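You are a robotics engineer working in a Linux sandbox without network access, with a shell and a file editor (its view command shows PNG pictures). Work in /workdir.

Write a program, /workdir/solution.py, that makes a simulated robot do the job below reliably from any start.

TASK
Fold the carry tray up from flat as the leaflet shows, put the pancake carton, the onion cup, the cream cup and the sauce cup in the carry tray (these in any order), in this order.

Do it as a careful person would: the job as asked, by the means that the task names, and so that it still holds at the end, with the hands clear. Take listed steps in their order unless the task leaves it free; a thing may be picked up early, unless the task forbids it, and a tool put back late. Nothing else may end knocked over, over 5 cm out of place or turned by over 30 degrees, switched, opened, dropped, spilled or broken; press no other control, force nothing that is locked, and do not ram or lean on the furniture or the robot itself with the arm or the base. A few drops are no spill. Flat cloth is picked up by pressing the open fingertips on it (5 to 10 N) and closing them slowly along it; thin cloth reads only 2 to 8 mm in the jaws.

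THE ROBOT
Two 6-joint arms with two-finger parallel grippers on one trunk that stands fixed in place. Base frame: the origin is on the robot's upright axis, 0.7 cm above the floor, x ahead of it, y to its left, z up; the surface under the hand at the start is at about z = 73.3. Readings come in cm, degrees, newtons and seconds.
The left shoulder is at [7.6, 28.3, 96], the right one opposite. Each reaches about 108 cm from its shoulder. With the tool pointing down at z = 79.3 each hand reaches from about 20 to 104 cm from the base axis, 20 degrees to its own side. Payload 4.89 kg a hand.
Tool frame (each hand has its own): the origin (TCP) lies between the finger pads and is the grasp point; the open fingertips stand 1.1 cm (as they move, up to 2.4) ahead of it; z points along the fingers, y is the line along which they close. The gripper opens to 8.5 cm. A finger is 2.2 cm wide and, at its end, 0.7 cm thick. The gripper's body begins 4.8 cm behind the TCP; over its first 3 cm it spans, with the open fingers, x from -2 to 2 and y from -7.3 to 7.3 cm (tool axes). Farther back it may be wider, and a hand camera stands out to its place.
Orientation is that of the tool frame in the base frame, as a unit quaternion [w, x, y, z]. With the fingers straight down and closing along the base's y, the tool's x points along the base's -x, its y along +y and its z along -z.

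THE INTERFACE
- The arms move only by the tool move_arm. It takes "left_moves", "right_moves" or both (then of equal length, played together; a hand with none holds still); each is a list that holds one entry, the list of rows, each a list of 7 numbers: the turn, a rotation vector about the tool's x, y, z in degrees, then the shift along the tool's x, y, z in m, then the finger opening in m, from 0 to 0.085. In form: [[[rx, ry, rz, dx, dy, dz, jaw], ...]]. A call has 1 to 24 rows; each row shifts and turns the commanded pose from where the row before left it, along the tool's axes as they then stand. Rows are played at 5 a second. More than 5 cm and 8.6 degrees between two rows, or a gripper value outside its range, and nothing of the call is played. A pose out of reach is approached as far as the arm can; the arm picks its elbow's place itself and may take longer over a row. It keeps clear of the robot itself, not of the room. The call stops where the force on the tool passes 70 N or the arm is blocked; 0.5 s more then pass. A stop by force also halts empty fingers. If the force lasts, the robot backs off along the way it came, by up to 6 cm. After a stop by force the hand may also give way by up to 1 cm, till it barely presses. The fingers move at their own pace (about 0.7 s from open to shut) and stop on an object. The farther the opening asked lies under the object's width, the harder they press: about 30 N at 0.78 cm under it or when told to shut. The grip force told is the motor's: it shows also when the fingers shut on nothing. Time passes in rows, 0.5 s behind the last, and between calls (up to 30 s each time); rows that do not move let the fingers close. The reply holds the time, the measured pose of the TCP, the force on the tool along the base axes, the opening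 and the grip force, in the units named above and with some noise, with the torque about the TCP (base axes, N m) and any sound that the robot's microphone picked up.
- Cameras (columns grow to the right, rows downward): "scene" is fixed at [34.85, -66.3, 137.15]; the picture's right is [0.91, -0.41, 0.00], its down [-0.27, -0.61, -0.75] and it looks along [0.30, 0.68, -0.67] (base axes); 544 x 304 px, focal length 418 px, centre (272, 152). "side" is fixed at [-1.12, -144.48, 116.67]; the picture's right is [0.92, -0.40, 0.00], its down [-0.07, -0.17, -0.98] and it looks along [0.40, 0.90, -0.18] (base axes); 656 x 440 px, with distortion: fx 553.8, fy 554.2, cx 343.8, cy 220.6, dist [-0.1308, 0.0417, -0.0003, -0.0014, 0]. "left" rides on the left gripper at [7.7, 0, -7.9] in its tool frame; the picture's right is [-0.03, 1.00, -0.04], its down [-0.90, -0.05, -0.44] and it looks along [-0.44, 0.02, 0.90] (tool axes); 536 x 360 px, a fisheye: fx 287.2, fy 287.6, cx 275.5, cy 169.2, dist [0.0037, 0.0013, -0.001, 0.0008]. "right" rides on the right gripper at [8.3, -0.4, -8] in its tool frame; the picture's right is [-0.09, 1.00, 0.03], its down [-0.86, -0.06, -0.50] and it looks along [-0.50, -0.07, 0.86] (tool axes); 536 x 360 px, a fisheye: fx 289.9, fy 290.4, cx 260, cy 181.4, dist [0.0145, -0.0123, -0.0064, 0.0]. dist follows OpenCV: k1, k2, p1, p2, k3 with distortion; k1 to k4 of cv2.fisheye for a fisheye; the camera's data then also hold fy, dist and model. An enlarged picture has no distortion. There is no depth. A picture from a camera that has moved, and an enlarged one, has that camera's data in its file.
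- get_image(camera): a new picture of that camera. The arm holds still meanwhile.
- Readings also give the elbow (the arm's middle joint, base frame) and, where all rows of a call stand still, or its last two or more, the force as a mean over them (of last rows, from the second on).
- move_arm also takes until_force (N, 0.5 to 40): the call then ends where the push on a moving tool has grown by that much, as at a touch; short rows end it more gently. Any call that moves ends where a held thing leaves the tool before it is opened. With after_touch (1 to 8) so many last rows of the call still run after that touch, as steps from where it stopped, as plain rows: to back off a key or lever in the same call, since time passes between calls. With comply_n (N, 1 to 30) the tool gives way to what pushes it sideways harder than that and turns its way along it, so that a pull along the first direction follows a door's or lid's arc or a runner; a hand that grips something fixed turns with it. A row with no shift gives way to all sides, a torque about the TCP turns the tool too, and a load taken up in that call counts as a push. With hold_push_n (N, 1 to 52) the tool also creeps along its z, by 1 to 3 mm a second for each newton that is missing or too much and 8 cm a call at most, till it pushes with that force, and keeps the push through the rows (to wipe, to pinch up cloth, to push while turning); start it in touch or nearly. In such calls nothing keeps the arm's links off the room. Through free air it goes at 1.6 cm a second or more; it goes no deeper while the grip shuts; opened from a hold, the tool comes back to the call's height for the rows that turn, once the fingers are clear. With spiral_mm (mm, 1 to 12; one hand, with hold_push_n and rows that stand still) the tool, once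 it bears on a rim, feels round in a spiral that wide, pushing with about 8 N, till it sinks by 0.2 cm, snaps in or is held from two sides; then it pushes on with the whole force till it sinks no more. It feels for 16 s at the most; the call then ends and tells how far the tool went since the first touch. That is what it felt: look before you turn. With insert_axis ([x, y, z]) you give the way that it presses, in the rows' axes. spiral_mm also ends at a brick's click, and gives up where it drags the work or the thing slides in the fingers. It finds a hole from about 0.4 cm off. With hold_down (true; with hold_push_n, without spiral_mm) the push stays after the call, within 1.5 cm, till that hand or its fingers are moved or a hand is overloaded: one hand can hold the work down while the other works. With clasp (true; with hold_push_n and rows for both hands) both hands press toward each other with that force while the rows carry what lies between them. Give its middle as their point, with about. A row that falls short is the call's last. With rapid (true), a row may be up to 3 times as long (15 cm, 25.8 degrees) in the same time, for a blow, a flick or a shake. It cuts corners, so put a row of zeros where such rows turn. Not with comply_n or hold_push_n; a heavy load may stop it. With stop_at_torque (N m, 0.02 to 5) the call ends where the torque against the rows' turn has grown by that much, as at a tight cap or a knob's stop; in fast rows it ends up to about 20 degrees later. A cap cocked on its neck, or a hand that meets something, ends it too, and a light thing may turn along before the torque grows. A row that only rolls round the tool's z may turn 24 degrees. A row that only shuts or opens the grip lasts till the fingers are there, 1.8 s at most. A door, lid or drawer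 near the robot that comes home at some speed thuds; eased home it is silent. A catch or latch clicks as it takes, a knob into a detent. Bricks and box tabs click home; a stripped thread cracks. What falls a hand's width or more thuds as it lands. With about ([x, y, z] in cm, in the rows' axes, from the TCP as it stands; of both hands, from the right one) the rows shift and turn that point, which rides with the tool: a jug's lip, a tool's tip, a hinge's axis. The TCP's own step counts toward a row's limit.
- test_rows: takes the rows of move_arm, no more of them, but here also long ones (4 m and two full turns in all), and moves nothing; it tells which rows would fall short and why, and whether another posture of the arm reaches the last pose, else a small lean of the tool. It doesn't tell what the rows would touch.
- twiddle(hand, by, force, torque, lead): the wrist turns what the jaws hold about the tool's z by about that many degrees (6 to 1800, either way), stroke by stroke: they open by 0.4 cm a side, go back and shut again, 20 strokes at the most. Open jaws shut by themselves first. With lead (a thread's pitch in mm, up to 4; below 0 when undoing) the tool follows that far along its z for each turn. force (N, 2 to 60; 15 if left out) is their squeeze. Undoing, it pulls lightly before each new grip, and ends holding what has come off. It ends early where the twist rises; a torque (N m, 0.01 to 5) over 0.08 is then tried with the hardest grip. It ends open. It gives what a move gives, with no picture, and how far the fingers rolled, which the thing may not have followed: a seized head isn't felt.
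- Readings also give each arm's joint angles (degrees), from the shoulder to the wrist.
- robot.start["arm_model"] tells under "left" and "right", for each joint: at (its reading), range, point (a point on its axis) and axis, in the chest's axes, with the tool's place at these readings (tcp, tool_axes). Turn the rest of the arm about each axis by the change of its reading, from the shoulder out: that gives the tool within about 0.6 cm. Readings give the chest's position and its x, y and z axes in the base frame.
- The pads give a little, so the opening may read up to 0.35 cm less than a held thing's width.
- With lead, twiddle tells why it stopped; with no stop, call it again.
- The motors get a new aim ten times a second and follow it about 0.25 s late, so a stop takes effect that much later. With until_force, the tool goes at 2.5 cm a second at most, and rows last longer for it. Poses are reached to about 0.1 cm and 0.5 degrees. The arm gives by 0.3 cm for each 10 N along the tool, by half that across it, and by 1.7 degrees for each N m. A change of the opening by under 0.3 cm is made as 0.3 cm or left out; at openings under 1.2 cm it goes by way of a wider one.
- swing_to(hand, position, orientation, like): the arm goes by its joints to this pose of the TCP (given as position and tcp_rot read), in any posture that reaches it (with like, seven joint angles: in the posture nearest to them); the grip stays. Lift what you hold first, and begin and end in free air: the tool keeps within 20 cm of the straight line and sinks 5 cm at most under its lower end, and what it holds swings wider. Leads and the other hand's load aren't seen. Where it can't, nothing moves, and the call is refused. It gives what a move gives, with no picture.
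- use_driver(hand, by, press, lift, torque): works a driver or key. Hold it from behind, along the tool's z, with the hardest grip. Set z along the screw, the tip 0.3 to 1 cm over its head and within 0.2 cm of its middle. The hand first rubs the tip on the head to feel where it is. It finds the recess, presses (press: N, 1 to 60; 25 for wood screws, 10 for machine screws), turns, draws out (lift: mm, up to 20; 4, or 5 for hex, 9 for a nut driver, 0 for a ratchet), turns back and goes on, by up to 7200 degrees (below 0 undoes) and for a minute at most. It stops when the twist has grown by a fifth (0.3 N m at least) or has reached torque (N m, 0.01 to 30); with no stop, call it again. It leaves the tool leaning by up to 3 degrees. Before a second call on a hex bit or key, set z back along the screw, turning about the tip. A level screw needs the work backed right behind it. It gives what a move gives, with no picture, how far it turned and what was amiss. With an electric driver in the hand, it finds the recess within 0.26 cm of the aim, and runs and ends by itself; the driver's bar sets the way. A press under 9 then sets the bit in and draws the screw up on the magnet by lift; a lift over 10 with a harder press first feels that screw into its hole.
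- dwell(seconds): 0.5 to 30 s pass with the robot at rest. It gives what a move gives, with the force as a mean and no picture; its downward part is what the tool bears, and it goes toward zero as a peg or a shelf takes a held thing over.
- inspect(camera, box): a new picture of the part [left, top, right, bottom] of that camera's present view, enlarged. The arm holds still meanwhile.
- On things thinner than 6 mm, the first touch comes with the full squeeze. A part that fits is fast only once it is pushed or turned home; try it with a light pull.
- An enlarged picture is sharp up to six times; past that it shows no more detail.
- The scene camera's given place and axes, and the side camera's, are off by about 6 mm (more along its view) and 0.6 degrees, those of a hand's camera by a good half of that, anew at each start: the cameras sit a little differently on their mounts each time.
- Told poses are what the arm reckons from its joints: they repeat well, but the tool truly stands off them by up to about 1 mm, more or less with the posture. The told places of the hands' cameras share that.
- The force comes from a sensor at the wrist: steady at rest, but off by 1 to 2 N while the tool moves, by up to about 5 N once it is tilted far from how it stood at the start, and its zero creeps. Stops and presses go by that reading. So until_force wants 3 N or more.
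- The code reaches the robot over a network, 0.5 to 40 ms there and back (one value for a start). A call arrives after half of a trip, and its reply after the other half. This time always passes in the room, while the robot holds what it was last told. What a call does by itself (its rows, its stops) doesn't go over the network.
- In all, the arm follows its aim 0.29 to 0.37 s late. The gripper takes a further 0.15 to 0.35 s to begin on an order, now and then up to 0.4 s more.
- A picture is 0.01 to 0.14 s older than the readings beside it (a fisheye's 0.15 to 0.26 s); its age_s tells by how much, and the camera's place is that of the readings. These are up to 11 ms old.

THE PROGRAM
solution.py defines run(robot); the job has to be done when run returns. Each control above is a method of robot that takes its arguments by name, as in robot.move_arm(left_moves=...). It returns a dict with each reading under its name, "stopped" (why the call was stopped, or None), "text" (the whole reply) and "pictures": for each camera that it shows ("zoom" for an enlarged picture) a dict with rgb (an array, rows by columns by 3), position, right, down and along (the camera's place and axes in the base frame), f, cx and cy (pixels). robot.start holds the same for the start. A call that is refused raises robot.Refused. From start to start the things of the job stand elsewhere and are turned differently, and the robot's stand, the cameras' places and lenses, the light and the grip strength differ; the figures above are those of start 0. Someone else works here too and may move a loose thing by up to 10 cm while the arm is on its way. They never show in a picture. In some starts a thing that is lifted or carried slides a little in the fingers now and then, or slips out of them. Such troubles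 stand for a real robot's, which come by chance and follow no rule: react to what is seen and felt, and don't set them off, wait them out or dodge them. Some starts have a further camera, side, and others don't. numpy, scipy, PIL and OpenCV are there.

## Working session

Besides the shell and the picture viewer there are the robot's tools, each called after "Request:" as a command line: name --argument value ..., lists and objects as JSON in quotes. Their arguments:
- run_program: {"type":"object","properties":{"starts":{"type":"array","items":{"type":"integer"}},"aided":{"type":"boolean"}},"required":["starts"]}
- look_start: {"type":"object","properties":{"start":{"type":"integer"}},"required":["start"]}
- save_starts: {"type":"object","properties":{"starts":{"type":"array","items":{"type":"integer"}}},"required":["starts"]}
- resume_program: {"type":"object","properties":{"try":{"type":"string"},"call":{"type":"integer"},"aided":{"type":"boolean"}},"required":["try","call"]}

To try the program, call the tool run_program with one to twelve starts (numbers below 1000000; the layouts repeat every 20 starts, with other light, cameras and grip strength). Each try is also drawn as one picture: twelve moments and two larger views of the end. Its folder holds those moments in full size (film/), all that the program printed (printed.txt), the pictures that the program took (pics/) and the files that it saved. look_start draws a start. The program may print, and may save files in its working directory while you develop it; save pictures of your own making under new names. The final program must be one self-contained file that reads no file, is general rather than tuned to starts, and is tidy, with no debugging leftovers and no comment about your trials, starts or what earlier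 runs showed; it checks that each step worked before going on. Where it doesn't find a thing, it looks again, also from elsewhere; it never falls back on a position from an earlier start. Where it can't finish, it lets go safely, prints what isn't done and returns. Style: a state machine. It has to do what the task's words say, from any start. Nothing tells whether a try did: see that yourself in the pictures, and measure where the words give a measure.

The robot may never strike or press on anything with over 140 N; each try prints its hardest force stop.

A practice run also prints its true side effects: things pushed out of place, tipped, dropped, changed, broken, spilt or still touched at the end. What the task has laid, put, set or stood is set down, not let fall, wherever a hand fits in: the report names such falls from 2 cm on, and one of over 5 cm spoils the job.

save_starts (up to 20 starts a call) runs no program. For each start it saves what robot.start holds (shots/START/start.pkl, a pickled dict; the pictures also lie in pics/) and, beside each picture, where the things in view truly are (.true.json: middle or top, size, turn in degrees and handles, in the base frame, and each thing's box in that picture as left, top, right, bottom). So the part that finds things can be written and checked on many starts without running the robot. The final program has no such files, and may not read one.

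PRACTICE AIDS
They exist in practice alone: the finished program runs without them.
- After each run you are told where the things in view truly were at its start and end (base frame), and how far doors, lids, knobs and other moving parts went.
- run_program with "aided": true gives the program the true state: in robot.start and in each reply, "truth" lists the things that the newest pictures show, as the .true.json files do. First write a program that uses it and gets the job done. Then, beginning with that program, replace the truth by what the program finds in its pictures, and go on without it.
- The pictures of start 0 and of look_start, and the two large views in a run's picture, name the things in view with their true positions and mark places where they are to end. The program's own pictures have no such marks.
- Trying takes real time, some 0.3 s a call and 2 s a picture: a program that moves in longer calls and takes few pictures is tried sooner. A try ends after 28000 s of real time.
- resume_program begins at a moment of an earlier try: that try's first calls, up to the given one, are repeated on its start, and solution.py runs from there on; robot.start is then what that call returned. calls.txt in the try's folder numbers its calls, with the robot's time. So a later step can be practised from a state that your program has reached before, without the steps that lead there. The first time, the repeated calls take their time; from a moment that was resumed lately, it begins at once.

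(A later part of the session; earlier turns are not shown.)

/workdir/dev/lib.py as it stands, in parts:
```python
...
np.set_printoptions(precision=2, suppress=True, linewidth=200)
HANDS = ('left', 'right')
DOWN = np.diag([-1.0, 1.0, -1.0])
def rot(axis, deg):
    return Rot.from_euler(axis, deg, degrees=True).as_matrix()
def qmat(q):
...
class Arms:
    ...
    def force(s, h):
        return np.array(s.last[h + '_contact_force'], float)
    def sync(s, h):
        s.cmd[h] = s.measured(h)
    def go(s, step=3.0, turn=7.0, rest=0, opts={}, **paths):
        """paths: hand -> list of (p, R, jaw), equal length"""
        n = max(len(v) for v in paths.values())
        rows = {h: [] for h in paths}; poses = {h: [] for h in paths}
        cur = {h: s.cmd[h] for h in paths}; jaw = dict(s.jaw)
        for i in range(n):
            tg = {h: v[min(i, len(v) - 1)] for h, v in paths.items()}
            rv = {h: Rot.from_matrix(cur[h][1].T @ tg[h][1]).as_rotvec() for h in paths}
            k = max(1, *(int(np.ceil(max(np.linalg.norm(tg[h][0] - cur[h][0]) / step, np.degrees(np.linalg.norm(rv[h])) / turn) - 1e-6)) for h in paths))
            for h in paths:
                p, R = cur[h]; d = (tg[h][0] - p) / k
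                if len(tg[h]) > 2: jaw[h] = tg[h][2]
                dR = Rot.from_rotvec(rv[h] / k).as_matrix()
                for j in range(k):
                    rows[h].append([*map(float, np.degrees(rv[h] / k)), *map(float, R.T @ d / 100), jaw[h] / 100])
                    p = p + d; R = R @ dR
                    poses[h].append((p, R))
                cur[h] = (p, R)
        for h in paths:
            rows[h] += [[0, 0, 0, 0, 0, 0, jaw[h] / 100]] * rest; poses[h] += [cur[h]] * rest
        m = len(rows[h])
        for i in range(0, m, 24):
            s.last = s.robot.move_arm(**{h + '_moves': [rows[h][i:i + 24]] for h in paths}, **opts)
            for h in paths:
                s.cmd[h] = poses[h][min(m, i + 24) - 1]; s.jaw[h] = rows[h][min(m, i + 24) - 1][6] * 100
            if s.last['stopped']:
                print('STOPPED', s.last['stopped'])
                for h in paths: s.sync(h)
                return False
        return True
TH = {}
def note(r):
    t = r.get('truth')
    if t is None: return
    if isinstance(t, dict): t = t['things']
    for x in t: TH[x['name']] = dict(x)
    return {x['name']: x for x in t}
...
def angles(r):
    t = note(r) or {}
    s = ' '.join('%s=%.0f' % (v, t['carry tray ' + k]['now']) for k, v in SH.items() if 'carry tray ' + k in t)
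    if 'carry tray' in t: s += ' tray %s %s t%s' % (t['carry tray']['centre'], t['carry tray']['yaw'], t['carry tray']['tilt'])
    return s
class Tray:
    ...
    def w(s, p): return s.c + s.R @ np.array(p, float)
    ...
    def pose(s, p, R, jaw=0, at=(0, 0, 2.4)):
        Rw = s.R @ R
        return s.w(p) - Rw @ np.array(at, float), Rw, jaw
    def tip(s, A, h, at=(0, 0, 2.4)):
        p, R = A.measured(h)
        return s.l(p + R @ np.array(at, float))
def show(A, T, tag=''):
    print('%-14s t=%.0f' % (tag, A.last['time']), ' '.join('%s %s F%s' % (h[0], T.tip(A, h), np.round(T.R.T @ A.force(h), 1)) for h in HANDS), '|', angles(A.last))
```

View /workdir/tmp/a.png

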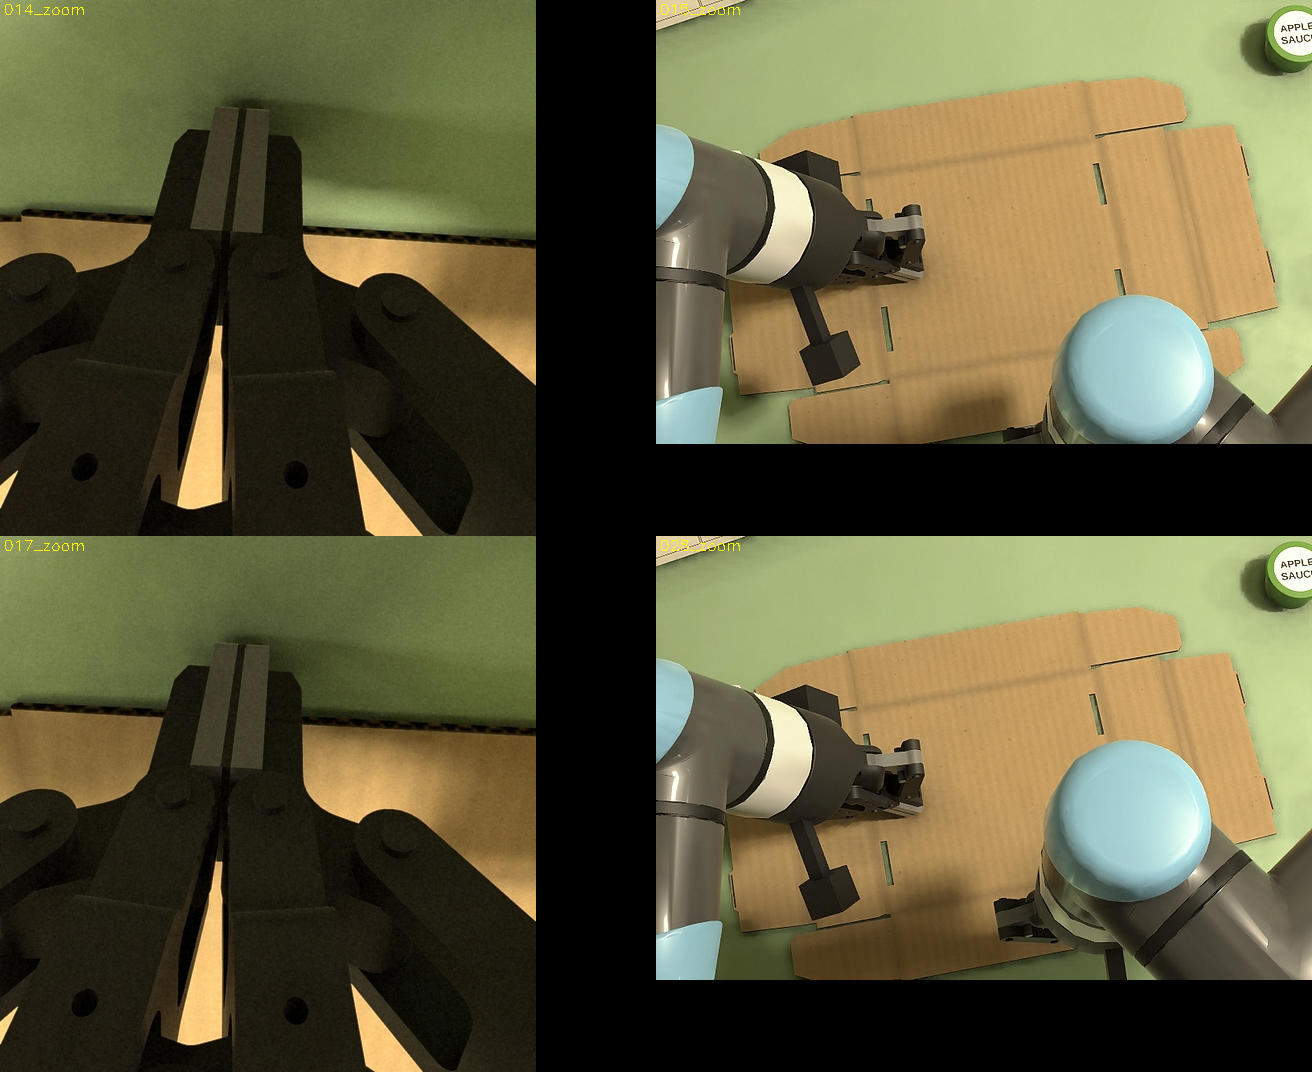

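```bash
cd /workdir; python3 - <<'EOF'
s=open('dev/lib.py').read()
s=s.replace("HANDS = ('left', 'right')","""HANDS = ('left', 'right')
import builtins
def print(*a):
    with open('log.txt', 'a') as f: builtins.print(*a, file=f)""")
s=s.replace("print('STOPPED', s.last['stopped'])","print('STOPPED', s.last['stopped'][:90])")
s=s.replace("return np.array(s.last[h + '_contact_force'], float)","return np.array(s.last.get(h + '_mean force', s.last[h + '_contact_force']), float)")
open('dev/lib.py','w').write(s)
EOF
cat > dev/e1.py <<'EOF'
def run(robot):
    A = Arms(robot)
    T = Tray([52.5, 0, 74.3], -1, 7.8, 9.3, 5.0)
    RL = rot('y', 10) @ DOWN; RR = DOWN
    A.go(left=[T.pose([4, 3, 2], RL, 7)], right=[T.pose([-T.a - T.h - 1.6, -4, 1], RR)], rest=2)
    show(A, T)
    A.go(left=[T.pose([4, 3, -2], RL, 7)], step=0.3, opts=dict(until_force=5)); show(A, T, 'touch L')
    A.go(left=[A.cmd['left']], rest=5, opts=dict(hold_push_n=25, hold_down=True)); show(A, T, 'hold'); print(A.last['text'][-300:])
    for x in [1.4, 1.2, 1.15, 1.1, 1.05, 1.0, 0.95, 0.9, 0.85, 0.8]:
        A.go(right=[T.pose([-T.a - T.h - x, -4, 0.06], RR)], step=0.3, rest=3); show(A, T, 'x %.2f' % x)
        if A.force('right')[0] < -4: break
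    p0, R = A.cmd['right']
    for th in [3, 6, 10, 15, 20, 30, 40, 50]:
        r = T.h
        A.go(right=[(p0 + T.R @ [T.h - r * np.cos(np.radians(th)), 0, r * np.sin(np.radians(th))], R)], step=0.3, rest=3); show(A, T, 'arc %d' % th)
    robot.inspect(camera='scene', box=[180, 70, 360, 230])
    p1 = A.cmd['right'][0]
    A.go(right=[(p1 - T.R @ [3, 0, 0], R)], step=0.5, rest=3); show(A, T, 'release')
    A.go(right=[A.cmd['right']], rest=20); show(A, T, 'wait')
    for x in [-1.3, 0, 1.0, 2.0]:
        A.go(right=[T.pose([-T.a - T.h - 2, -4, 0.3], RR)], step=1)
        A.go(right=[T.pose([-T.a - T.h - 0.5, -4, 0.3], RR), T.pose([-T.a - T.h + 0.5, -4, 3], RR), T.pose([-T.a + x, -4, 4.2 if x > -1 else 3.5], RR)], step=0.5, rest=3); show(A, T, 'fold')
        A.go(right=[T.pose([-T.a - T.h - 2, -4, 5], RR)], step=1, rest=3); show(A, T, 'release')
        A.go(right=[A.cmd['right']], rest=20); show(A, T, 'wait')
    robot.inspect(camera='scene', box=[180, 70, 360, 230])
EOF
cat dev/lib.py dev/e1.py > solution.py
```

```text
(no output)
```

Request:
run_program --starts '[6]' --aided true

```text
start 6: the program ran to its end; ended at 102 s after 41 calls; force stops 0; side effects: carry is still touched; picture: runs/004_start6/film.png
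truly, at the start (base frame, cm): carry tray middle [52.5, 0.0, 74.4], turned -91.0 degrees; pancake carton middle [45.8, 33.5, 76.3], turned 147.0 degrees; carry tray inside top [52.9, 0.0, 74.6], turned -91.0 degrees; onion cup middle [57.8, 34.6, 75.9], turned -116.0 degrees; cream cup middle [45.4, -27.5, 75.9], turned -41.0 degrees; sauce cup middle [64.7, -25.7, 75.9], turned -94.0 degrees; carry tray right inner wall middle [52.2, -17.4, 74.4], turned to 0.0 degrees (shut 90.0, open 0.0); carry tray right wall top middle [52.2, -14.6, 74.4], turned to 0.0 degrees (shut 90.0, open 0.0); carry tray right back ear middle [62.4, -12.6, 74.4], turned to 0.0 degrees (shut 90.0, open 0.0); carry tray right outer wall middle [52.3, -11.8, 74.4], turned to 0.0 degrees (shut 90.0, open 0.0); carry tray right front ear middle [42.1, -12.2, 74.4], turned to 0.0 degrees (shut 90.0, open 0.0); carry tray back wall middle [62.8, -0.1, 74.4], turned to 0.0 degrees (shut 90.0, open 0.0); carry tray left inner wall middle [52.8, 17.4, 74.4], turned to 0.0 degrees (shut 90.0, open 0.0); carry tray left wall top middle [52.7, 14.7, 74.4], turned to 0.0 degrees (shut 90.0, open 0.0); carry tray front wall middle [42.2, 0.2, 74.4], turned to 0.0 degrees (shut 90.0, open 0.0); carry tray left back ear middle [62.9, 12.3, 74.4], turned to 0.0 degrees (shut 90.0, open 0.0)
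truly, at the end (base frame, cm): carry tray middle [52.5, 0.0, 74.4], turned -91.0 degrees; pancake carton middle [45.8, 33.5, 76.3], turned 147.0 degrees; carry tray inside top [53.0, 0.0, 74.6], turned -91.0 degrees; onion cup middle [57.8, 34.6, 75.9], turned -116.0 degrees; cream cup middle [45.4, -27.5, 75.9], turned -41.0 degrees; sauce cup middle [64.7, -25.7, 75.9], turned -94.0 degrees; carry tray back wall middle [62.8, -0.2, 74.4], turned to 0.0 degrees (shut 90.0, open 0.0); carry tray front wall middle [42.2, 0.2, 74.4], turned to 0.1 degrees (shut 90.0, open 0.0); carry tray left outer wall middle [52.7, 11.8, 74.4], turned to 0.0 degrees (shut 90.0, open 0.0); carry tray left back ear middle [62.9, 12.3, 74.4], turned to 0.0 degrees (shut 90.0, open 0.0); carry tray right front ear middle [42.2, -12.3, 74.4], turned to -0.0 degrees (shut 90.0, open 0.0); carry tray left wall top middle [52.8, 14.6, 74.4], turned to -0.0 degrees (shut 90.0, open 0.0); carry tray left inner wall middle [52.8, 17.4, 74.4], turned to -0.0 degrees (shut 90.0, open 0.0); carry tray right outer wall middle [52.3, -11.8, 74.4], turned to 0.0 degrees (shut 90.0, open 0.0); carry tray right back ear middle [62.5, -12.6, 74.4], turned to 0.0 degrees (shut 90.0, open 0.0); carry tray left front ear middle [42.6, 12.6, 74.4], turned to -0.0 degrees (shut 90.0, open 0.0)
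truly, parts that move: carry tray right inner wall turns from 90 (shut) to 0 (open) degrees: 0 at the start, 0 to 0 on the way, -0 at the end; carry tray right wall top turns from 90 (shut) to 0 (open) degrees: 0 at the start, 0 to 0 on the way, -0 at the end; carry tray right back ear turns from 90 (shut) to 0 (open) degrees: 0 at the start, 0 to 0 on the way, 0 at the end; carry tray right outer wall turns from 90 (shut) to 0 (open) degrees: 0 at the start, 0 to 0 on the way, 0 at the end; carry tray right front ear turns from 90 (shut) to 0 (open) degrees: 0 at the start, 0 to 0 on the way, -0 at the end; carry tray back wall turns from 90 (shut) to 0 (open) degrees: 0 at the start, 0 to 0 on the way, 0 at the end; carry tray left inner wall turns from 90 (shut) to 0 (open) degrees: 0 at the start, 0 to 0 on the way, -0 at the end; carry tray left wall top turns from 90 (shut) to 0 (open) degrees: 0 at the start, 0 to 0 on the way, -0 at the end
```

```bash
cd /workdir; d=$(ls -d runs/* | tail -1); ls $d; cat $(find $d -name log.txt) | sed 's/ L[OTI]=-*0//g; s/ R[OTI]=-*0//g; s/ [lr][fb]e=-*0//g'
```

```text
calls.txt
film
film.png
log.txt
pics
printed.txt
solution.py
               t=4 l [3.96 3.07 2.  ] F[-0.4 -0.9 -0.2] r [-14.43  -4.06   1.05] F[ 0.3  0.4 -0.4] | F=0 B=0 tray [52.5, 0.0, 74.4] -91.0 t0
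STOPPED stopped in row 11 (left hand): the force on the tool changed by as much as was asked; the 
touch L        t=6 l [ 3.99  3.04 -0.35] F[-0.3 -0.3  1.2] r [-14.42  -4.05   1.06] F[ 0.5  0.1 -0.6] | F=-0 B=0 tray [52.5, 0.0, 74.4] -91.0 t0
hold           t=8 l [ 3.97  2.96 -0.59] F[-2.2  0.3 20.1] r [-14.46  -4.05   1.08] F[ 0.4  0.3 -0.6] | F=-0 B=0 tray [52.5, 0.0, 74.4] -91.0 t0
h: 0.0
right_grip_force: 17.7
right_joint angles: [34.4, 23.4, 0.0, 124.0, 147.5, 89.9, 35.4]
right_elbow: [19.51, -31.9, 135.0]
left joints allow a turn about the tool's z of: [190.0, -150.0]
chest position: [-0.04, -0.01, 96.0]
chest axes: [[1.0, 0.0, 0.0005], [0.0, 1.0, 0.0], [-0.0005, 0.0, 1.0]]
x 1.40         t=10 l [ 3.97  2.96 -0.59] F[-3.   0.2 25.8] r [-14.26  -4.08   0.16] F[0.2 0.1 0.2] | F=-0 B=0 tray [52.5, 0.0, 74.4] -91.0 t0
x 1.20         t=12 l [ 3.98  2.96 -0.59] F[-2.9  0.2 25.8] r [-14.06  -4.     0.16] F[-0.1  0.  -0.1] | F=-0 B=0 tray [52.5, 0.0, 74.4] -91.0 t0
x 1.15         t=13 l [ 3.98  2.96 -0.59] F[-2.9  0.2 25.8] r [-14.    -4.01   0.21] F[-0.2  0.1 -0.3] | F=-0 B=0 tray [52.5, 0.0, 74.4] -91.0 t0
x 1.10         t=15 l [ 3.98  2.96 -0.59] F[-2.8  0.2 25.8] r [-14.01  -4.01   0.21] F[-0.2  0.  -0.3] | F=-0 B=0 tray [52.5, 0.0, 74.4] -91.0 t0
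x 1.05         t=16 l [ 3.98  2.96 -0.59] F[-2.8  0.2 25.8] r [-13.94  -4.04   0.21] F[-0.6  0.  -0.4] | F=-0 B=0 tray [52.5, 0.0, 74.4] -91.0 t0
x 1.00         t=18 l [ 3.98  2.96 -0.59] F[-2.7  0.2 25.7] r [-13.88  -4.05   0.13] F[-0.2 -0.2 -0.7] | F=-0 B=0 tray [52.5, 0.0, 74.4] -91.0 t0
x 0.95         t=19 l [ 3.98  2.96 -0.59] F[-2.6  0.2 25.6] r [-13.88  -4.06   0.14] F[-2.3 -0.1 -0.7] | F=0 B=0 tray [52.5, 0.0, 74.4] -91.0 t0
x 0.90         t=20 l [ 3.98  2.96 -0.59] F[-2.6  0.2 25.6] r [-13.87  -4.06   0.15] F[-2.7 -0.2 -0.7] | F=0 B=0 tray [52.5, 0.0, 74.4] -91.0 t0
x 0.85         t=22 l [ 3.99  2.96 -0.58] F[-2.2  0.1 25.5] r [-13.85  -4.1    0.15] F[-5.4 -0.2 -0.4] | F=0 B=0 tray [52.5, 0.0, 74.4] -91.0 t0
arc 3          t=24 l [ 4.    2.96 -0.59] F[-2.2  0.1 25.6] r [-13.64  -4.02   0.43] F[-0.7 -0.2 -0.6] | F=0 B=0 tray [52.5, 0.0, 74.4] -91.0 t0
arc 6          t=25 l [ 4.    2.96 -0.59] F[-2.3  0.1 25.6] r [-13.71  -4.03   0.66] F[ 0.  -0.1 -0.6] | F=0 B=0 tray [52.5, 0.0, 74.4] -91.0 t0
arc 10         t=27 l [ 4.    2.96 -0.59] F[-2.3  0.1 25.6] r [-13.62  -4.05   0.98] F[ 0.  -0.2 -0.9] | F=0 B=0 tray [52.5, 0.0, 74.4] -91.0 t0
arc 15         t=28 l [ 4.    2.95 -0.59] F[-2.3  0.1 25.6] r [-13.53  -4.09   1.43] F[-0.1 -0.4 -0.9] | F=0 B=0 tray [52.5, 0.0, 74.4] -91.0 t0
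arc 20         t=30 l [ 4.    2.95 -0.59] F[-2.2  0.1 25.6] r [-13.4   -4.01   1.89] F[-0.   0.3 -0.8] | F=0 B=0 tray [52.5, 0.0, 74.4] -91.0 t0
arc 30         t=32 l [ 4.    2.96 -0.59] F[-2.2  0.1 25.6] r [-13.04  -4.06   2.65] F[ 0.2 -0.5 -0.9] | F=0 B=0 tray [52.5, 0.0, 74.4] -91.0 t0
arc 40         t=34 l [ 4.    2.96 -0.59] F[-2.2  0.1 25.6] r [-12.56  -4.05   3.34] F[ 0.1 -0.2 -0.8] | F=0 B=0 tray [52.5, 0.0, 74.4] -91.0 t0
arc 50         t=36 l [ 4.    2.96 -0.59] F[-2.2  0.1 25.6] r [-11.9   -4.06   3.96] F[-0.3 -0.4 -0.8] | F=0 B=0 tray [52.5, 0.0, 74.4] -91.0 t0
release        t=38 l [ 4.    2.95 -0.59] F[-2.1  0.1 25.6] r [-14.93  -4.02   3.99] F[ 0.4 -0.4 -0.4] | F=0 B=0 tray [52.5, 0.0, 74.4] -91.0 t0
wait           t=43 l [ 4.    2.95 -0.59] F[-2.1  0.1 25.5] r [-14.93  -4.02   3.99] F[ 0.5 -0.4 -0.3] | F=0 B=0 tray [52.5, 0.0, 74.4] -91.0 t0
fold           t=49 l [ 4.01  2.95 -0.59] F[-2.   0.  25.5] r [-9.11 -4.04  3.61] F[ 0.1 -0.1 -0.2] | F=0 B=0 tray [52.5, 0.0, 74.4] -91.0 t0
release        t=51 l [ 4.01  2.95 -0.59] F[-1.9  0.  25.4] r [-14.79  -4.05   5.05] F[ 0.2  0.1 -0.5] | F=0 B=0 tray [52.5, 0.0, 74.4] -91.0 t0
wait           t=56 l [ 4.01  2.95 -0.59] F[-2.   0.  25.5] r [-14.79  -4.05   5.05] F[ 0.4  0.1 -0.6] | F=0 B=0 tray [52.5, 0.0, 74.4] -91.0 t0
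fold           t=63 l [ 4.01  2.95 -0.59] F[-1.9  0.  25.5] r [-7.78 -4.06  4.26] F[-0.2 -0.  -0.6] | F=0 B=0 tray [52.5, 0.0, 74.4] -91.0 t0
release        t=66 l [ 4.01  2.95 -0.59] F[-1.8  0.  25.4] r [-14.72  -4.06   5.04] F[ 0.  -0.1 -0.6] | F=0 B=0 tray [52.5, 0.0, 74.4] -91.0 t0
wait           t=70 l [ 4.01  2.95 -0.59] F[-1.9 -0.  25.4] r [-14.72  -4.06   5.04] F[ 0.1 -0.2 -0.6] | F=0 B=0 tray [52.5, 0.0, 74.4] -91.0 t0
fold           t=78 l [ 4.02  2.95 -0.59] F[-1.8 -0.1 25.4] r [-6.71 -4.05  4.27] F[-0.7  0.  -0.4] | F=0 B=0 tray [52.5, 0.0, 74.4] -91.0 t0
release        t=81 l [ 4.02  2.95 -0.59] F[-1.7 -0.1 25.4] r [-14.65  -4.09   5.11] F[ 0.3 -0.1 -0.4] | F=0 B=0 tray [52.5, 0.0, 74.4] -91.0 t0
wait           t=86 l [ 4.02  2.95 -0.59] F[-1.8 -0.1 25.4] r [-14.65  -4.09   5.11] F[ 0.5 -0.  -0.3] | F=0 B=0 tray [52.5, 0.0, 74.4] -91.0 t0
fold           t=94 l [ 4.02  2.95 -0.59] F[-1.6 -0.1 25.3] r [-5.77 -4.03  4.34] F[-0.5  0.1 -0.4] | F=0 B=0 tray [52.5, 0.0, 74.4] -91.0 t0
release        t=97 l [ 4.02  2.95 -0.59] F[-1.6 -0.1 25.3] r [-14.73  -4.08   5.14] F[ 0.4  0.  -0.4] | F=0 B=0 tray [52.5, 0.0, 74.4] -91.0 t0
wait           t=102 l [ 4.02  2.95 -0.59] F[-1.6 -0.1 25.3] r [-14.74  -4.08   5.14] F[ 0.6  0.1 -0.3] | F=0 B=0 tray [52.5, 0.0, 74.4] -91.0 t0
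```

```bash
cd /workdir; cat > lg.sh <<'EOF'
#!/bin/bash
d=${1:-$(ls -d /workdir/runs/* | tail -1)}; echo $d
cat $d/log.txt | sed -E 's/ (L[OTI]|R[OTI]|[lr][fb]e|F|B)=-?0\b//g; s/\[ +/[/g; s/  +/ /g'
tail -n 8 $d/printed.txt
EOF
chmod +x lg.sh
cat > dev/e1.py <<'EOF'
def sh(A,T,tag,h='right',at=(0,0,2.4)):
    print(tag, T.tip(A,h,at), 'F', np.round(T.R.T@A.force(h),1), angles(A.last).split(' tray')[0], TH['carry tray front wall']['now'])
def run(robot):
    A = Arms(robot)
    T = Tray([52.5, 0, 74.3], -1, 7.8, 9.3, 5.0)
    RL = rot('y', 10) @ DOWN; RR = DOWN
    A.go(left=[T.pose([4, 3, 2], RL, 7)], right=[T.pose([-T.a - T.h - 1.6, -4, 1], RR)], rest=2)
    A.go(left=[T.pose([4, 3, -2], RL, 7)], step=0.3, opts=dict(until_force=5))
    A.go(left=[A.cmd['left']], rest=5, opts=dict(hold_push_n=30, hold_down=True)); show(A, T, 'hold')
    e = -T.a - T.h
    for tilt in [0, -15]:
        RR = rot('y', tilt) @ DOWN; at = (-1.1, 0, 2.4)
        if tilt: RR = rot('y', 8) @ DOWN
        print('tilt', tilt)
        A.go(right=[T.pose([e - 0.6, -4, 1], RR, 0, at)], rest=3); sh(A, T, 'above', at=at)
        A.go(right=[T.pose([e - 0.6, -4, -0.15], RR, 0, at)], step=0.3, rest=3); sh(A, T, 'down', at=at)
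        A.go(right=[T.pose([e + 0.4, -4, -0.15], RR, 0, at)], step=0.2, rest=3); sh(A, T, 'push', at=at)
        for z in [0, 0.1, 0.2, 0.3, 0.5, 0.8, 1.2, 2, 3]:
            A.go(right=[T.pose([e + 0.4 + 5 - np.sqrt(25 - z * z), -4, z], RR, 0, at)], step=0.2, rest=3); sh(A, T, 'z%.1f' % z, at=at)
            if z >= 0.5 and TH['carry tray front wall']['now'] < 1: break
        robot.inspect(camera='scene', box=[180, 70, 360, 230])
        A.go(right=[T.pose([e - 1, -4, z], RR, 0, at)], rest=3); sh(A, T, 'release', at=at)
    show(A, T)
EOF
cat dev/lib.py dev/e1.py > solution.py
```

```text
(no output)
```

Request:
run_program --starts '[6]' --aided true

```text
start 6: the program ran to its end; ended at 46 s after 27 calls; force stops 0; side effects: carry is still touched; picture: runs/005_start6/film.png
truly, at the start (base frame, cm): carry tray middle [52.5, 0.0, 74.4], turned -91.0 degrees; pancake carton middle [45.8, 33.5, 76.3], turned 147.0 degrees; carry tray inside top [52.9, 0.0, 74.6], turned -91.0 degrees; onion cup middle [57.8, 34.6, 75.9], turned -116.0 degrees; cream cup middle [45.4, -27.5, 75.9], turned -41.0 degrees; sauce cup middle [64.7, -25.7, 75.9], turned -94.0 degrees; carry tray right inner wall middle [52.2, -17.4, 74.4], turned to 0.0 degrees (shut 90.0, open 0.0); carry tray right wall top middle [52.2, -14.6, 74.4], turned to 0.0 degrees (shut 90.0, open 0.0); carry tray right back ear middle [62.4, -12.6, 74.4], turned to 0.0 degrees (shut 90.0, open 0.0); carry tray right outer wall middle [52.3, -11.8, 74.4], turned to 0.0 degrees (shut 90.0, open 0.0); carry tray right front ear middle [42.1, -12.2, 74.4], turned to 0.0 degrees (shut 90.0, open 0.0); carry tray back wall middle [62.8, -0.1, 74.4], turned to 0.0 degrees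 (shut 90.0, open 0.0); carry tray left inner wall middle [52.8, 17.4, 74.4], turned to 0.0 degrees (shut 90.0, open 0.0); carry tray left wall top middle [52.7, 14.7, 74.4], turned to 0.0 degrees (shut 90.0, open 0.0); carry tray front wall middle [42.2, 0.2, 74.4], turned to 0.0 degrees (shut 90.0, open 0.0); carry tray left back ear middle [62.9, 12.3, 74.4], turned to 0.0 degrees (shut 90.0, open 0.0)
truly, at the end (base frame, cm): carry tray middle [52.6, 0.0, 74.4], turned -90.0 degrees; pancake carton middle [45.8, 33.5, 76.3], turned 147.0 degrees; carry tray inside top [53.0, 0.0, 74.6], turned -90.0 degrees; onion cup middle [57.8, 34.6, 75.9], turned -116.0 degrees; cream cup middle [45.4, -27.5, 75.9], turned -41.0 degrees; sauce cup middle [64.7, -25.7, 75.9], turned -94.0 degrees; carry tray back wall middle [62.9, -0.1, 74.4], turned to 0.0 degrees (shut 90.0, open 0.0); carry tray front wall middle [42.3, 0.1, 74.4], turned to 0.1 degrees (shut 90.0, open 0.0); carry tray left outer wall middle [52.7, 11.8, 74.4], turned to 0.0 degrees (shut 90.0, open 0.0); carry tray right front ear middle [42.4, -12.4, 74.4], turned to 0.0 degrees (shut 90.0, open 0.0); carry tray left back ear middle [62.9, 12.4, 74.4], turned to 0.0 degrees (shut 90.0, open 0.0); carry tray left wall top middle [52.7, 14.6, 74.4], turned to -0.0 degrees (shut 90.0, open 0.0); carry tray left inner wall middle [52.7, 17.4, 74.4], turned to -0.0 degrees (shut 90.0, open 0.0); carry tray right outer wall middle [52.5, -11.8, 74.4], turned to 0.0 degrees (shut 90.0, open 0.0); carry tray right back ear middle [62.7, -12.6, 74.4], turned to 0.0 degrees (shut 90.0, open 0.0); carry tray left front ear middle [42.5, 12.5, 74.4], turned to 0.0 degrees (shut 90.0, open 0.0)
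truly, parts that move: carry tray right inner wall turns from 90 (shut) to 0 (open) degrees: 0 at the start, 0 to 0 on the way, 0 at the end; carry tray right wall top turns from 90 (shut) to 0 (open) degrees: 0 at the start, 0 to 0 on the way, 0 at the end; carry tray right back ear turns from 90 (shut) to 0 (open) degrees: 0 at the start, 0 to 0 on the way, 0 at the end; carry tray right outer wall turns from 90 (shut) to 0 (open) degrees: 0 at the start, 0 to 0 on the way, 0 at the end; carry tray right front ear turns from 90 (shut) to 0 (open) degrees: 0 at the start, 0 to 0 on the way, 0 at the end; carry tray back wall turns from 90 (shut) to 0 (open) degrees: 0 at the start, 0 to 0 on the way, 0 at the end; carry tray left inner wall turns from 90 (shut) to 0 (open) degrees: 0 at the start, 0 to 0 on the way, -0 at the end; carry tray left wall top turns from 90 (shut) to 0 (open) degrees: 0 at the start, 0 to 0 on the way, -0 at the end
```

```bash
cd /workdir; ./lg.sh
```

```text
/workdir/runs/005_start6
STOPPED stopped in row 11 (left hand): the force on the tool changed by as much as was asked; the 
hold t=9 l [3.98 2.98 -0.59] F[-2.1 0.7 25.6] r [-14.44 -4.01 1.1 ] F[0.6 0.1 -0.4] | tray [52.5, 0.1, 74.4] -91.0 t0
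tilt 0
above [-13.36 -4. 1.12] F [0.6 0.2 -0.5] 0.0
down [-13.45 -4. -0.03] F [-0.4 0.1 1.4] -0.0
push [-12.78 -4.05 -0.03] F [-9.6 -1.7 4.2] -0.0
z0.0 [-12.73 -4.08 -0.01] F [-8. -1.3 -0.9] 0.1
z0.1 [-12.71 -4.1 0.08] F [-7.6 -0.6 -1. ] F=1 1.2
z0.2 [-12.69 -4.12 0.18] F [-7.2 -0.6 -1.1] F=2 2.3
z0.3 [-12.68 -4.14 0.24] F [-7.7 -3. -1.6] F=3 3.0
z0.5 [-12.67 -4.13 0.42] F [-7. -0.7 -2.1] F=5 5.0
z0.8 [-12.62 -4.1 0.68] F [-7.5 -3.1 -3. ] F=8 7.9
z1.2 [-12.32 -4.06 1.29] F [-0.5 0.1 -0.6] 0.0
release [-13.8 -4.01 1.3 ] F [0.2 0.1 -0.7] 0.0
tilt -15
above [-13.42 -3.97 1.08] F [-0.2 -0.4 -0.9] 0.0
down [-13.44 -3.98 -0.02] F [0.1 -0.3 -0.2] 0.0
push [-12.68 -4. -0.04] F [-7.1 0.3 0.7] 0.1
z0.0 [-12.66 -4.02 0. ] F [-7. 0.2 -1.1] 0.5
z0.1 [-12.66 -4.02 0.15] F [-7. 0.2 -1.4] F=2 2.0
z0.2 [-12.66 -4.03 0.16] F [-6.9 -0.1 -1.4] F=2 2.1
z0.3 [-12.65 -4.05 0.25] F [-6.9 -1.9 -1.8] F=3 3.2
z0.5 [-12.63 -4.03 0.43] F [-6.6 -1.4 -2.2] F=5 5.4
z0.8 [-12.6 -4.04 0.68] F [-5.5 -1.1 -3. ] F=8 8.0
z1.2 [-12.27 -4.03 1.31] F [-0.2 -0.4 -1. ] 0.1
release [-13.8 -4.03 1.31] F [-0.1 0. -0.6] 0.1
 t=46 l [4.1 2.97 -0.66] F[0.2 1.3 30.1] r [-14.89 -4.03 1.46] F[-0.1 0. -0.6] | tray [52.6, 0.0, 74.4] -90.0 t0
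```

```bash
cd /workdir; cat > dev/e1.py <<'EOF'
def sh(A,T,tag,h='right',at=(0,0,2.4)):
    p=T.tip(A,h,at); F=T.R.T@A.force(h)-[0.2,0,-0.5]; a=angles(A.last).split(' tray')[0]; th=np.radians(TH['carry tray front wall']['now'])
    print(tag, p, 'F', np.round(F,1), a, 'perp %.1f par %.1f'%(-(F[0]*np.sin(th)+F[2]*np.cos(th)), -F[0]*np.cos(th)+F[2]*np.sin(th)))
def run(robot):
    A = Arms(robot)
    T = Tray([52.5, 0, 74.3], -1, 7.8, 9.3, 5.0)
    RL = rot('y', 20) @ DOWN; RR = DOWN
    A.go(left=[T.pose([5, 3, 2], RL, 7)], right=[T.pose([-T.a - T.h - 1.6, -2, 1], RR)], rest=2)
    A.go(left=[T.pose([5, 3, -2], RL, 7)], step=0.3, opts=dict(until_force=5))
    A.go(left=[A.cmd['left']], rest=8, opts=dict(hold_push_n=42, hold_down=True)); show(A, T, 'hold')
    e = -T.a - T.h; at = (-1.1, 0, 2.4); y=-2
    A.go(right=[T.pose([e - 0.6, y, -0.15], RR, 0, at)], step=0.3, rest=3); sh(A, T, 'down', at=at)
    c=0.75
    A.go(right=[T.pose([e + c, y, -0.15], RR, 0, at)], step=0.2, rest=3); sh(A, T, 'push', at=at)
    for th in [2, 5, 8, 11, 14, 17, 20, 25, 30, 35, 40, 50, 60]:
        t=np.radians(th)
        A.go(right=[T.pose([-T.a - (T.h-c)*np.cos(t), y, (T.h-c)*np.sin(t)], RR, 0, at)], step=0.2, rest=3); sh(A, T, 'th%.0f' % th, at=at)
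        if th > 5 and TH['carry tray front wall']['now'] < 1: return
    robot.inspect(camera='scene', box=[180, 70, 360, 230])
    A.go(right=[T.pose([e - 1, y, 3], RR, 0, at)], step=0.5, rest=3); sh(A, T, 'release', at=at)
    A.go(right=[A.cmd['right']], rest=20); sh(A, T, 'wait', at=at)
    show(A, T)
    y=-6; RR=rot('x',25)@rot('y',-30)@DOWN
    for top in [60, 90, 105, 120, 135]:
        A.go(right=[T.pose([e - 1, y, 1.8], RR, 0, at)], step=1)
        for th in range(30, top+1, 15):
            t=np.radians(th)
            A.go(right=[T.pose([-T.a - 4*np.cos(t), y, 4*np.sin(t)], RR, 0, at)], step=0.5, rest=3); 
            if th>=top-15 or top==120: sh(A, T, 'th%.0f' % th, at=at)
        A.go(right=[T.pose([e - 1, y, 4], RR, 0, at)], step=1, rest=3); sh(A, T, 'release', at=at)
    A.go(right=[A.cmd['right']], rest=100); sh(A, T, 'wait', at=at)
    robot.inspect(camera='scene', box=[180, 70, 360, 230])
EOF
cat dev/lib.py dev/e1.py > solution.py
```

```text
(no output)
```

Request:
run_program --starts '[6]' --aided true

```text
start 6: the program ran to its end; ended at 146 s after 66 calls; force stops 0; side effects: carry is still touched; picture: runs/006_start6/film.png
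truly, at the start (base frame, cm): carry tray middle [52.5, 0.0, 74.4], turned -91.0 degrees; pancake carton middle [45.8, 33.5, 76.3], turned 147.0 degrees; carry tray inside top [52.9, 0.0, 74.6], turned -91.0 degrees; onion cup middle [57.8, 34.6, 75.9], turned -116.0 degrees; cream cup middle [45.4, -27.5, 75.9], turned -41.0 degrees; sauce cup middle [64.7, -25.7, 75.9], turned -94.0 degrees; carry tray right inner wall middle [52.2, -17.4, 74.4], turned to 0.0 degrees (shut 90.0, open 0.0); carry tray right wall top middle [52.2, -14.6, 74.4], turned to 0.0 degrees (shut 90.0, open 0.0); carry tray right back ear middle [62.4, -12.6, 74.4], turned to 0.0 degrees (shut 90.0, open 0.0); carry tray right outer wall middle [52.3, -11.8, 74.4], turned to 0.0 degrees (shut 90.0, open 0.0); carry tray right front ear middle [42.1, -12.2, 74.4], turned to 0.0 degrees (shut 90.0, open 0.0); carry tray back wall middle [62.8, -0.1, 74.4], turned to 0.0 degrees (shut 90.0, open 0.0); carry tray left inner wall middle [52.8, 17.4, 74.4], turned to 0.0 degrees (shut 90.0, open 0.0); carry tray left wall top middle [52.7, 14.7, 74.4], turned to 0.0 degrees (shut 90.0, open 0.0); carry tray front wall middle [42.2, 0.2, 74.4], turned to 0.0 degrees (shut 90.0, open 0.0); carry tray left back ear middle [62.9, 12.3, 74.4], turned to 0.0 degrees (shut 90.0, open 0.0)
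truly, at the end (base frame, cm): carry tray middle [52.5, -0.1, 74.4], turned -90.0 degrees; pancake carton middle [45.8, 33.5, 76.3], turned 147.0 degrees; carry tray inside top [52.9, -0.1, 74.6], turned -90.0 degrees; onion cup middle [57.8, 34.6, 75.9], turned -116.0 degrees; cream cup middle [45.4, -27.5, 75.9], turned -41.0 degrees; sauce cup middle [64.7, -25.7, 75.9], turned -94.0 degrees; carry tray back wall middle [62.8, -0.2, 74.4], turned to 0.1 degrees (shut 90.0, open 0.0); carry tray front wall middle [44.1, 0.0, 76.9], turned to 76.0 degrees (shut 90.0, open 0.0); carry tray right front ear middle [44.0, -12.5, 76.7], turned to -0.6 degrees (shut 90.0, open 0.0); carry tray left outer wall middle [52.6, 11.7, 74.4], turned to 0.0 degrees (shut 90.0, open 0.0); carry tray left back ear middle [62.8, 12.3, 74.4], turned to -0.0 degrees (shut 90.0, open 0.0); carry tray left wall top middle [52.6, 14.5, 74.4], turned to -0.0 degrees (shut 90.0, open 0.0); carry tray left inner wall middle [52.6, 17.3, 74.4], turned to -0.0 degrees (shut 90.0, open 0.0); carry tray right outer wall middle [52.4, -11.9, 74.4], turned to 0.0 degrees (shut 90.0, open 0.0); carry tray right back ear middle [62.5, -12.7, 74.4], turned to -0.0 degrees (shut 90.0, open 0.0); carry tray left front ear middle [44.2, 12.4, 76.7], turned to -0.6 degrees (shut 90.0, open 0.0)
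truly, parts that move: carry tray right inner wall turns from 90 (shut) to 0 (open) degrees: 0 at the start, 0 to 0 on the way, -0 at the end; carry tray right wall top turns from 90 (shut) to 0 (open) degrees: 0 at the start, 0 to 0 on the way, -0 at the end; carry tray right back ear turns from 90 (shut) to 0 (open) degrees: 0 at the start, 0 to 0 on the way, -0 at the end; carry tray right outer wall turns from 90 (shut) to 0 (open) degrees: 0 at the start, 0 to 0 on the way, 0 at the end; carry tray right front ear turns from 90 (shut) to 0 (open) degrees: 0 at the start, -10.8 to 0 on the way, -0.6 at the end; carry tray back wall turns from 90 (shut) to 0 (open) degrees: 0 at the start, 0 to 0.1 on the way, 0.1 at the end; carry tray left inner wall turns from 90 (shut) to 0 (open) degrees: 0 at the start, 0 to 0 on the way, -0 at the end; carry tray left wall top turns from 90 (shut) to 0 (open) degrees: 0 at the start, 0 to 0 on the way, -0 at the end
```

```bash
cd /workdir; ./lg.sh
```

```text
/workdir/runs/006_start6
STOPPED stopped in row 10 (left hand): the force on the tool changed by as much as was asked; the 
hold t=9 l [4.67 2.93 -1.04] F[0.5 1.3 31.2] r [-14.44 -2.01 1.09] F[0.4 0.3 -0.5] | tray [52.5, 0.0, 74.4] -91.0 t0
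down [-13.45 -1.99 -0.03] F [0.5 -0.8 0.9] perp -0.9 par -0.5
push [-12.78 -2.01 -0.03] F [-19.1 0.4 6.7] perp -6.7 par 19.1
th2 [-12.71 -2.13 0.01] F [-16.5 -0.6 -0.3] perp 0.4 par 16.5
th5 [-12.7 -2.13 0.25] F [-15. -1.9 -1. ] F=3 perp 1.8 par 14.9
th8 [-12.67 -2.15 0.43] F [-14.9 -2. -1.1] F=5 perp 2.5 par 14.7
th11 [-12.61 -2.11 0.66] F [-14.9 -1.8 -1.3] F=8 perp 3.4 par 14.5
th14 [-12.57 -2.13 0.87] F [-14.4 -1.7 -1.7] F=10 perp 4.3 par 13.8
th17 [-12.54 -2.16 1.06] F [-16. -1.5 -1.7] F=13 perp 5.2 par 15.2
th20 [-12.48 -2.17 1.24] F [-16.7 -1.5 -1.7] F=15 perp 5.9 par 15.7
th25 [-12.34 -2.17 1.65] F [-19. -4.9 0.7] F=20 perp 5.8 par 18.1
th30 [-12.18 -2.16 2.06] F [-19.8 -5.1 2.6] F=25 perp 6.1 par 19.0
th35 [-11.99 -2.15 2.49] F [-19. -5.4 4. ] F=30 perp 6.2 par 18.4
th40 [-11.75 -2.15 2.87] F [-19. -5.8 6.3] F=36 perp 5.9 par 19.1
th50 [-11.14 -2.13 3.59] F [-18.1 -4.8 10.6] F=47 perp 5.9 par 20.2
th60 [-10.37 -2.13 4.18] F [-15.3 -6.1 13.7] F=58 perp 5.6 par 19.7
release [-13.78 -2. 3.03] F [0.1 -0.4 0.5] F=27 perp -0.5 par 0.1
wait [-13.78 -2. 3.03] F [0.2 -0.4 0.5] F=27 perp -0.6 par 0.1
 t=44 l [4.77 2.9 -1.08] F[5.5 2.4 42.8] r [-14.88 -1.99 3.03] F[0.4 -0.4 0. ] | F=27 tray [52.6, 0.0, 74.4] -91.0 t0
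th45 [-10.68 -5.98 2.84] F [-2.3 2.8 -0.5] F=47 perp 2.1 par 1.2
th60 [-9.9 -6. 3.47] F [-2.9 2.6 -1.2] F=59 perp 3.2 par 0.5
release [-13.72 -5.97 4.08] F [1.2 1.7 1. ] F=29 perp -1.4 par -0.6
th75 [-8.85 -5.97 3.85] F [-3.8 0.9 -1.4] F=75 perp 4.0 par -0.4
th90 [-7.83 -5.96 4.04] F [-4. 1.8 1.1] F=90 perp 4.0 par 1.1
release [-13.76 -6. 4.03] F [1.3 1.4 1.2] F=45 perp -1.8 par -0.0
th90 [-7.83 -5.92 3.99] F [-3.3 1. 1. ] F=90 perp 3.4 par 1.0
th105 [-6.79 -5.9 3.86] F [-4. 1.7 1. ] F=106 perp 4.1 par -0.2
release [-13.62 -5.95 3.97] F [1.2 1.5 1.4] F=54 perp -1.8 par 0.5
th30 [-11.05 -5.93 1.96] F [0.5 1.5 1.2] F=54 perp -1.1 par 0.7
th45 [-10.47 -5.96 2.76] F [0.8 1.3 0.6] F=54 perp -1.0 par -0.0
th60 [-9.6 -5.9 3.37] F [-0.4 1.8 0.3] F=63 perp 0.2 par 0.5
th75 [-8.69 -5.89 3.78] F [-1.1 0.8 -0.5] F=77 perp 1.2 par -0.3
th90 [-7.66 -5.9 3.88] F [-2.5 2. 0.7] F=93 perp 2.5 par 0.6
th105 [-6.7 -5.86 3.76] F [-4. 0.8 0.6] F=108 perp 4.0 par -0.7
th120 [-5.67 -5.89 3.42] F [-3.8 2.2 1.8] F=125 perp 4.2 par -0.7
release [-13.52 -5.89 3.93] F [1.1 1.5 1.2] F=65 perp -1.5 par 0.7
th120 [-5.49 -5.85 3.31] F [-3.6 2.3 1.9] F=128 perp 4.0 par -0.6
th135 [-4.87 -5.84 2.76] F [-9.4 1. 5.2] F=140 lfe=-11 rfe=-11 perp 10.1 par -3.8
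release [-13.37 -5.82 3.85] F [1.2 1.5 0.9] F=76 lfe=-1 rfe=-1 perp -1.4 par 0.6
wait [-13.38 -5.82 3.85] F [1.5 1.5 0.9] F=76 lfe=-1 rfe=-1 perp -1.6 par 0.5
```

```bash
cd /workdir; cat >> dev/lib.py <<'EOF'
def tray_from_truth(r):
    note(r)
    c = np.array(TH['carry tray']['centre']); L, W, _ = TH['carry tray']['size']
    ax = [np.array(t['axis']) for n, t in TH.items() if 'outer' in n or 'inner' in n or 'top' in n][0]
    ax = ax * np.sign(ax[0]); yaw = np.degrees(np.arctan2(ax[1], ax[0]))
    t = [t for n, t in TH.items() if 'inner' in n][0]
    h = np.linalg.norm((np.array(t['pivot']) - c)[:2]) - L / 2 - 0.62
    return Tray([c[0], c[1], TH['carry tray']['foot_top_z'][0]], yaw, W / 2, L / 2, h)
def snap(robot, T, cams=('scene', 'side'), p=(0, 0, 3), r=20):
    for cam in cams:
        c = robot.start['pictures'].get(cam) if 'pictures' in robot.start else None
        if c is None: c = robot.get_image(camera=cam)['pictures'][cam]
        d = T.w(p) - c['position']; z = d @ c['along']
        u = c['cx'] + c['f'] * (d @ c['right']) / z; v = c['cy'] + c['f'] * (d @ c['down']) / z; k = c['f'] * r / z
        H, W = c['rgb'].shape[:2]
        robot.inspect(camera=cam, box=[max(0, int(u - k)), max(0, int(v - k * H / W)), min(W, int(u + k)), min(H, int(v + k * H / W))])
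SG = {'left': 1, 'right': -1}
def sn(d): return np.sin(np.radians(d))
def cs(d): return np.cos(np.radians(d))
def sh(A, T, tag, h):
    snd = [l for l in A.last['text'].split('\n') if 'sound' in l or 'click' in l]
    print(tag, T.tip(A, h), 'F', np.round(T.R.T @ A.force(h), 1), angles(A.last), *snd)
def hold(A, T, h, x, y, N=40, tilt=25):
    R = rot('x', -SG[h] * tilt) @ DOWN; at = (0, 0.7 * SG[h], 2.4)
    A.go(**{h: [T.pose([x, y, 12], R, 0, at), T.pose([x, y, 1], R, 0, at)]})
    A.go(**{h: [T.pose([x, y, -1], R, 0, at)]}, step=0.3, opts=dict(until_force=5))
    ax = A.cmd[h][1].T @ [0, 0, -1.]
    A.go(**{h: [A.cmd[h]]}, rest=10, opts=dict(hold_push_n=N, hold_down=True, insert_axis=list(map(float, ax)))); sh(A, T, 'hold', h)
def unhold(A, T, h, y=14):
    A.sync(h); p, R = A.cmd[h]
    A.go(**{h: [(p + [0, 0, 1], R)]}, step=0.4); sh(A, T, 'unhold', h); A.sync(h)
    A.go(**{h: [(p + [0, 0, 10], R), T.pose([0, SG[h] * y, 12], DOWN)]})
def long_wall(A, T, h, s, y0=0, y1=-6):
    """s=+1 back, -1 front"""
    R = DOWN; at = (1.1 * s, 0, 2.4); c = 0.65
    P = lambda u, z, y=y0: T.pose([s * (T.a + u), y, z], R, 0, at)
    A.go(**{h: [P(T.h + 0.8, 9), P(T.h + 0.8, 0.6)]})
    A.go(**{h: [P(T.h + 0.8, -0.15), P(T.h - c, -0.15)]}, step=0.25, rest=3); sh(A, T, 'push', h)
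    A.go(**{h: [P((T.h - c) * cs(t), (T.h - c) * sn(t)) for t in range(3, 61, 3)]}, rest=3); sh(A, T, 'lift', h)
    A.go(**{h: [P(T.h + 0.8, 4), P(T.h + 0.8, 0.6, y1)]}, step=1, rest=3); sh(A, T, 'rel', h)
    path = [P(T.h * cs(t) + 0.15, T.h * sn(t) - np.interp(t, [30, 90], [1.9, 1.0]), y1) for t in range(30, 91, 10)]
    r = T.h - 1.15
    path += [P(r * cs(t) + 0.15 * sn(t), 0.15 + r * sn(t) - 0.15 * cs(t), y1) for t in range(98, 139, 8)]
    A.go(**{h: path}, step=1, rest=3); sh(A, T, 'fold', h)
    if s > 0:
        A.go(**{h: path[-1:]}, rest=70); sh(A, T, 'held', h)
    A.go(**{h: [P(3, 5, y1), P(3, 9, y1)]}, step=1, rest=3); sh(A, T, 'rel', h)
def ear(A, T, h, s, w=74):
    e = SG[h]; R = DOWN
    zt = 2.6; x0 = T.a + 3.2 * cs(w) / sn(w); y0 = T.b - 0.35
    def P(t, z=zt, r=4.0):
        d = np.array([-s * sn(t), e * cs(t)]); n = np.array([s * cs(t), e * sn(t)])
        p = np.array([s * x0, e * y0]) + r * d + n * (0.15 + 1.1 * abs(n[0]) + 0.9 * abs(n[1]))
        return T.pose([p[0], p[1], z], R)
    A.go(**{h: [P(-20, 9), P(-20)]})
    for t0, t1 in [(0, 45), (60, 90), (105, 120), (135, 135)]:
        A.go(**{h: [P(t) for t in range(t0, t1 + 1, 15)]}, rest=3); sh(A, T, 'ear %d' % t1, h)
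    A.go(**{h: [P(t) for t in range(120, 59, -15)] + [P(60, 9)]}, rest=3); sh(A, T, 'rel', h)
EOF
cat > dev/e1.py <<'EOF'
def run(robot):
    A = Arms(robot); T = tray_from_truth(robot.start); print(T.c, T.a, T.b, T.h)
    hold(A, T, 'left', -3, 3)
    long_wall(A, T, 'right', 1)
    snap(robot, T, ['scene'])
    A.go(right=[T.pose([0, -14, 10], DOWN)])
    unhold(A, T, 'left', 6); hold(A, T, 'left', 3, 3)
    long_wall(A, T, 'right', -1)
    ear(A, T, 'right', -1)
    snap(robot, T, ['scene'])
    ear(A, T, 'right', 1)
    A.go(right=[T.pose([0, -22, 10], rot('z', 90) @ DOWN)])
    snap(robot, T, p=(0, -8, 3), r=14)
EOF
cat dev/lib.py dev/e1.py > solution.py
```

```text
(no output)
```

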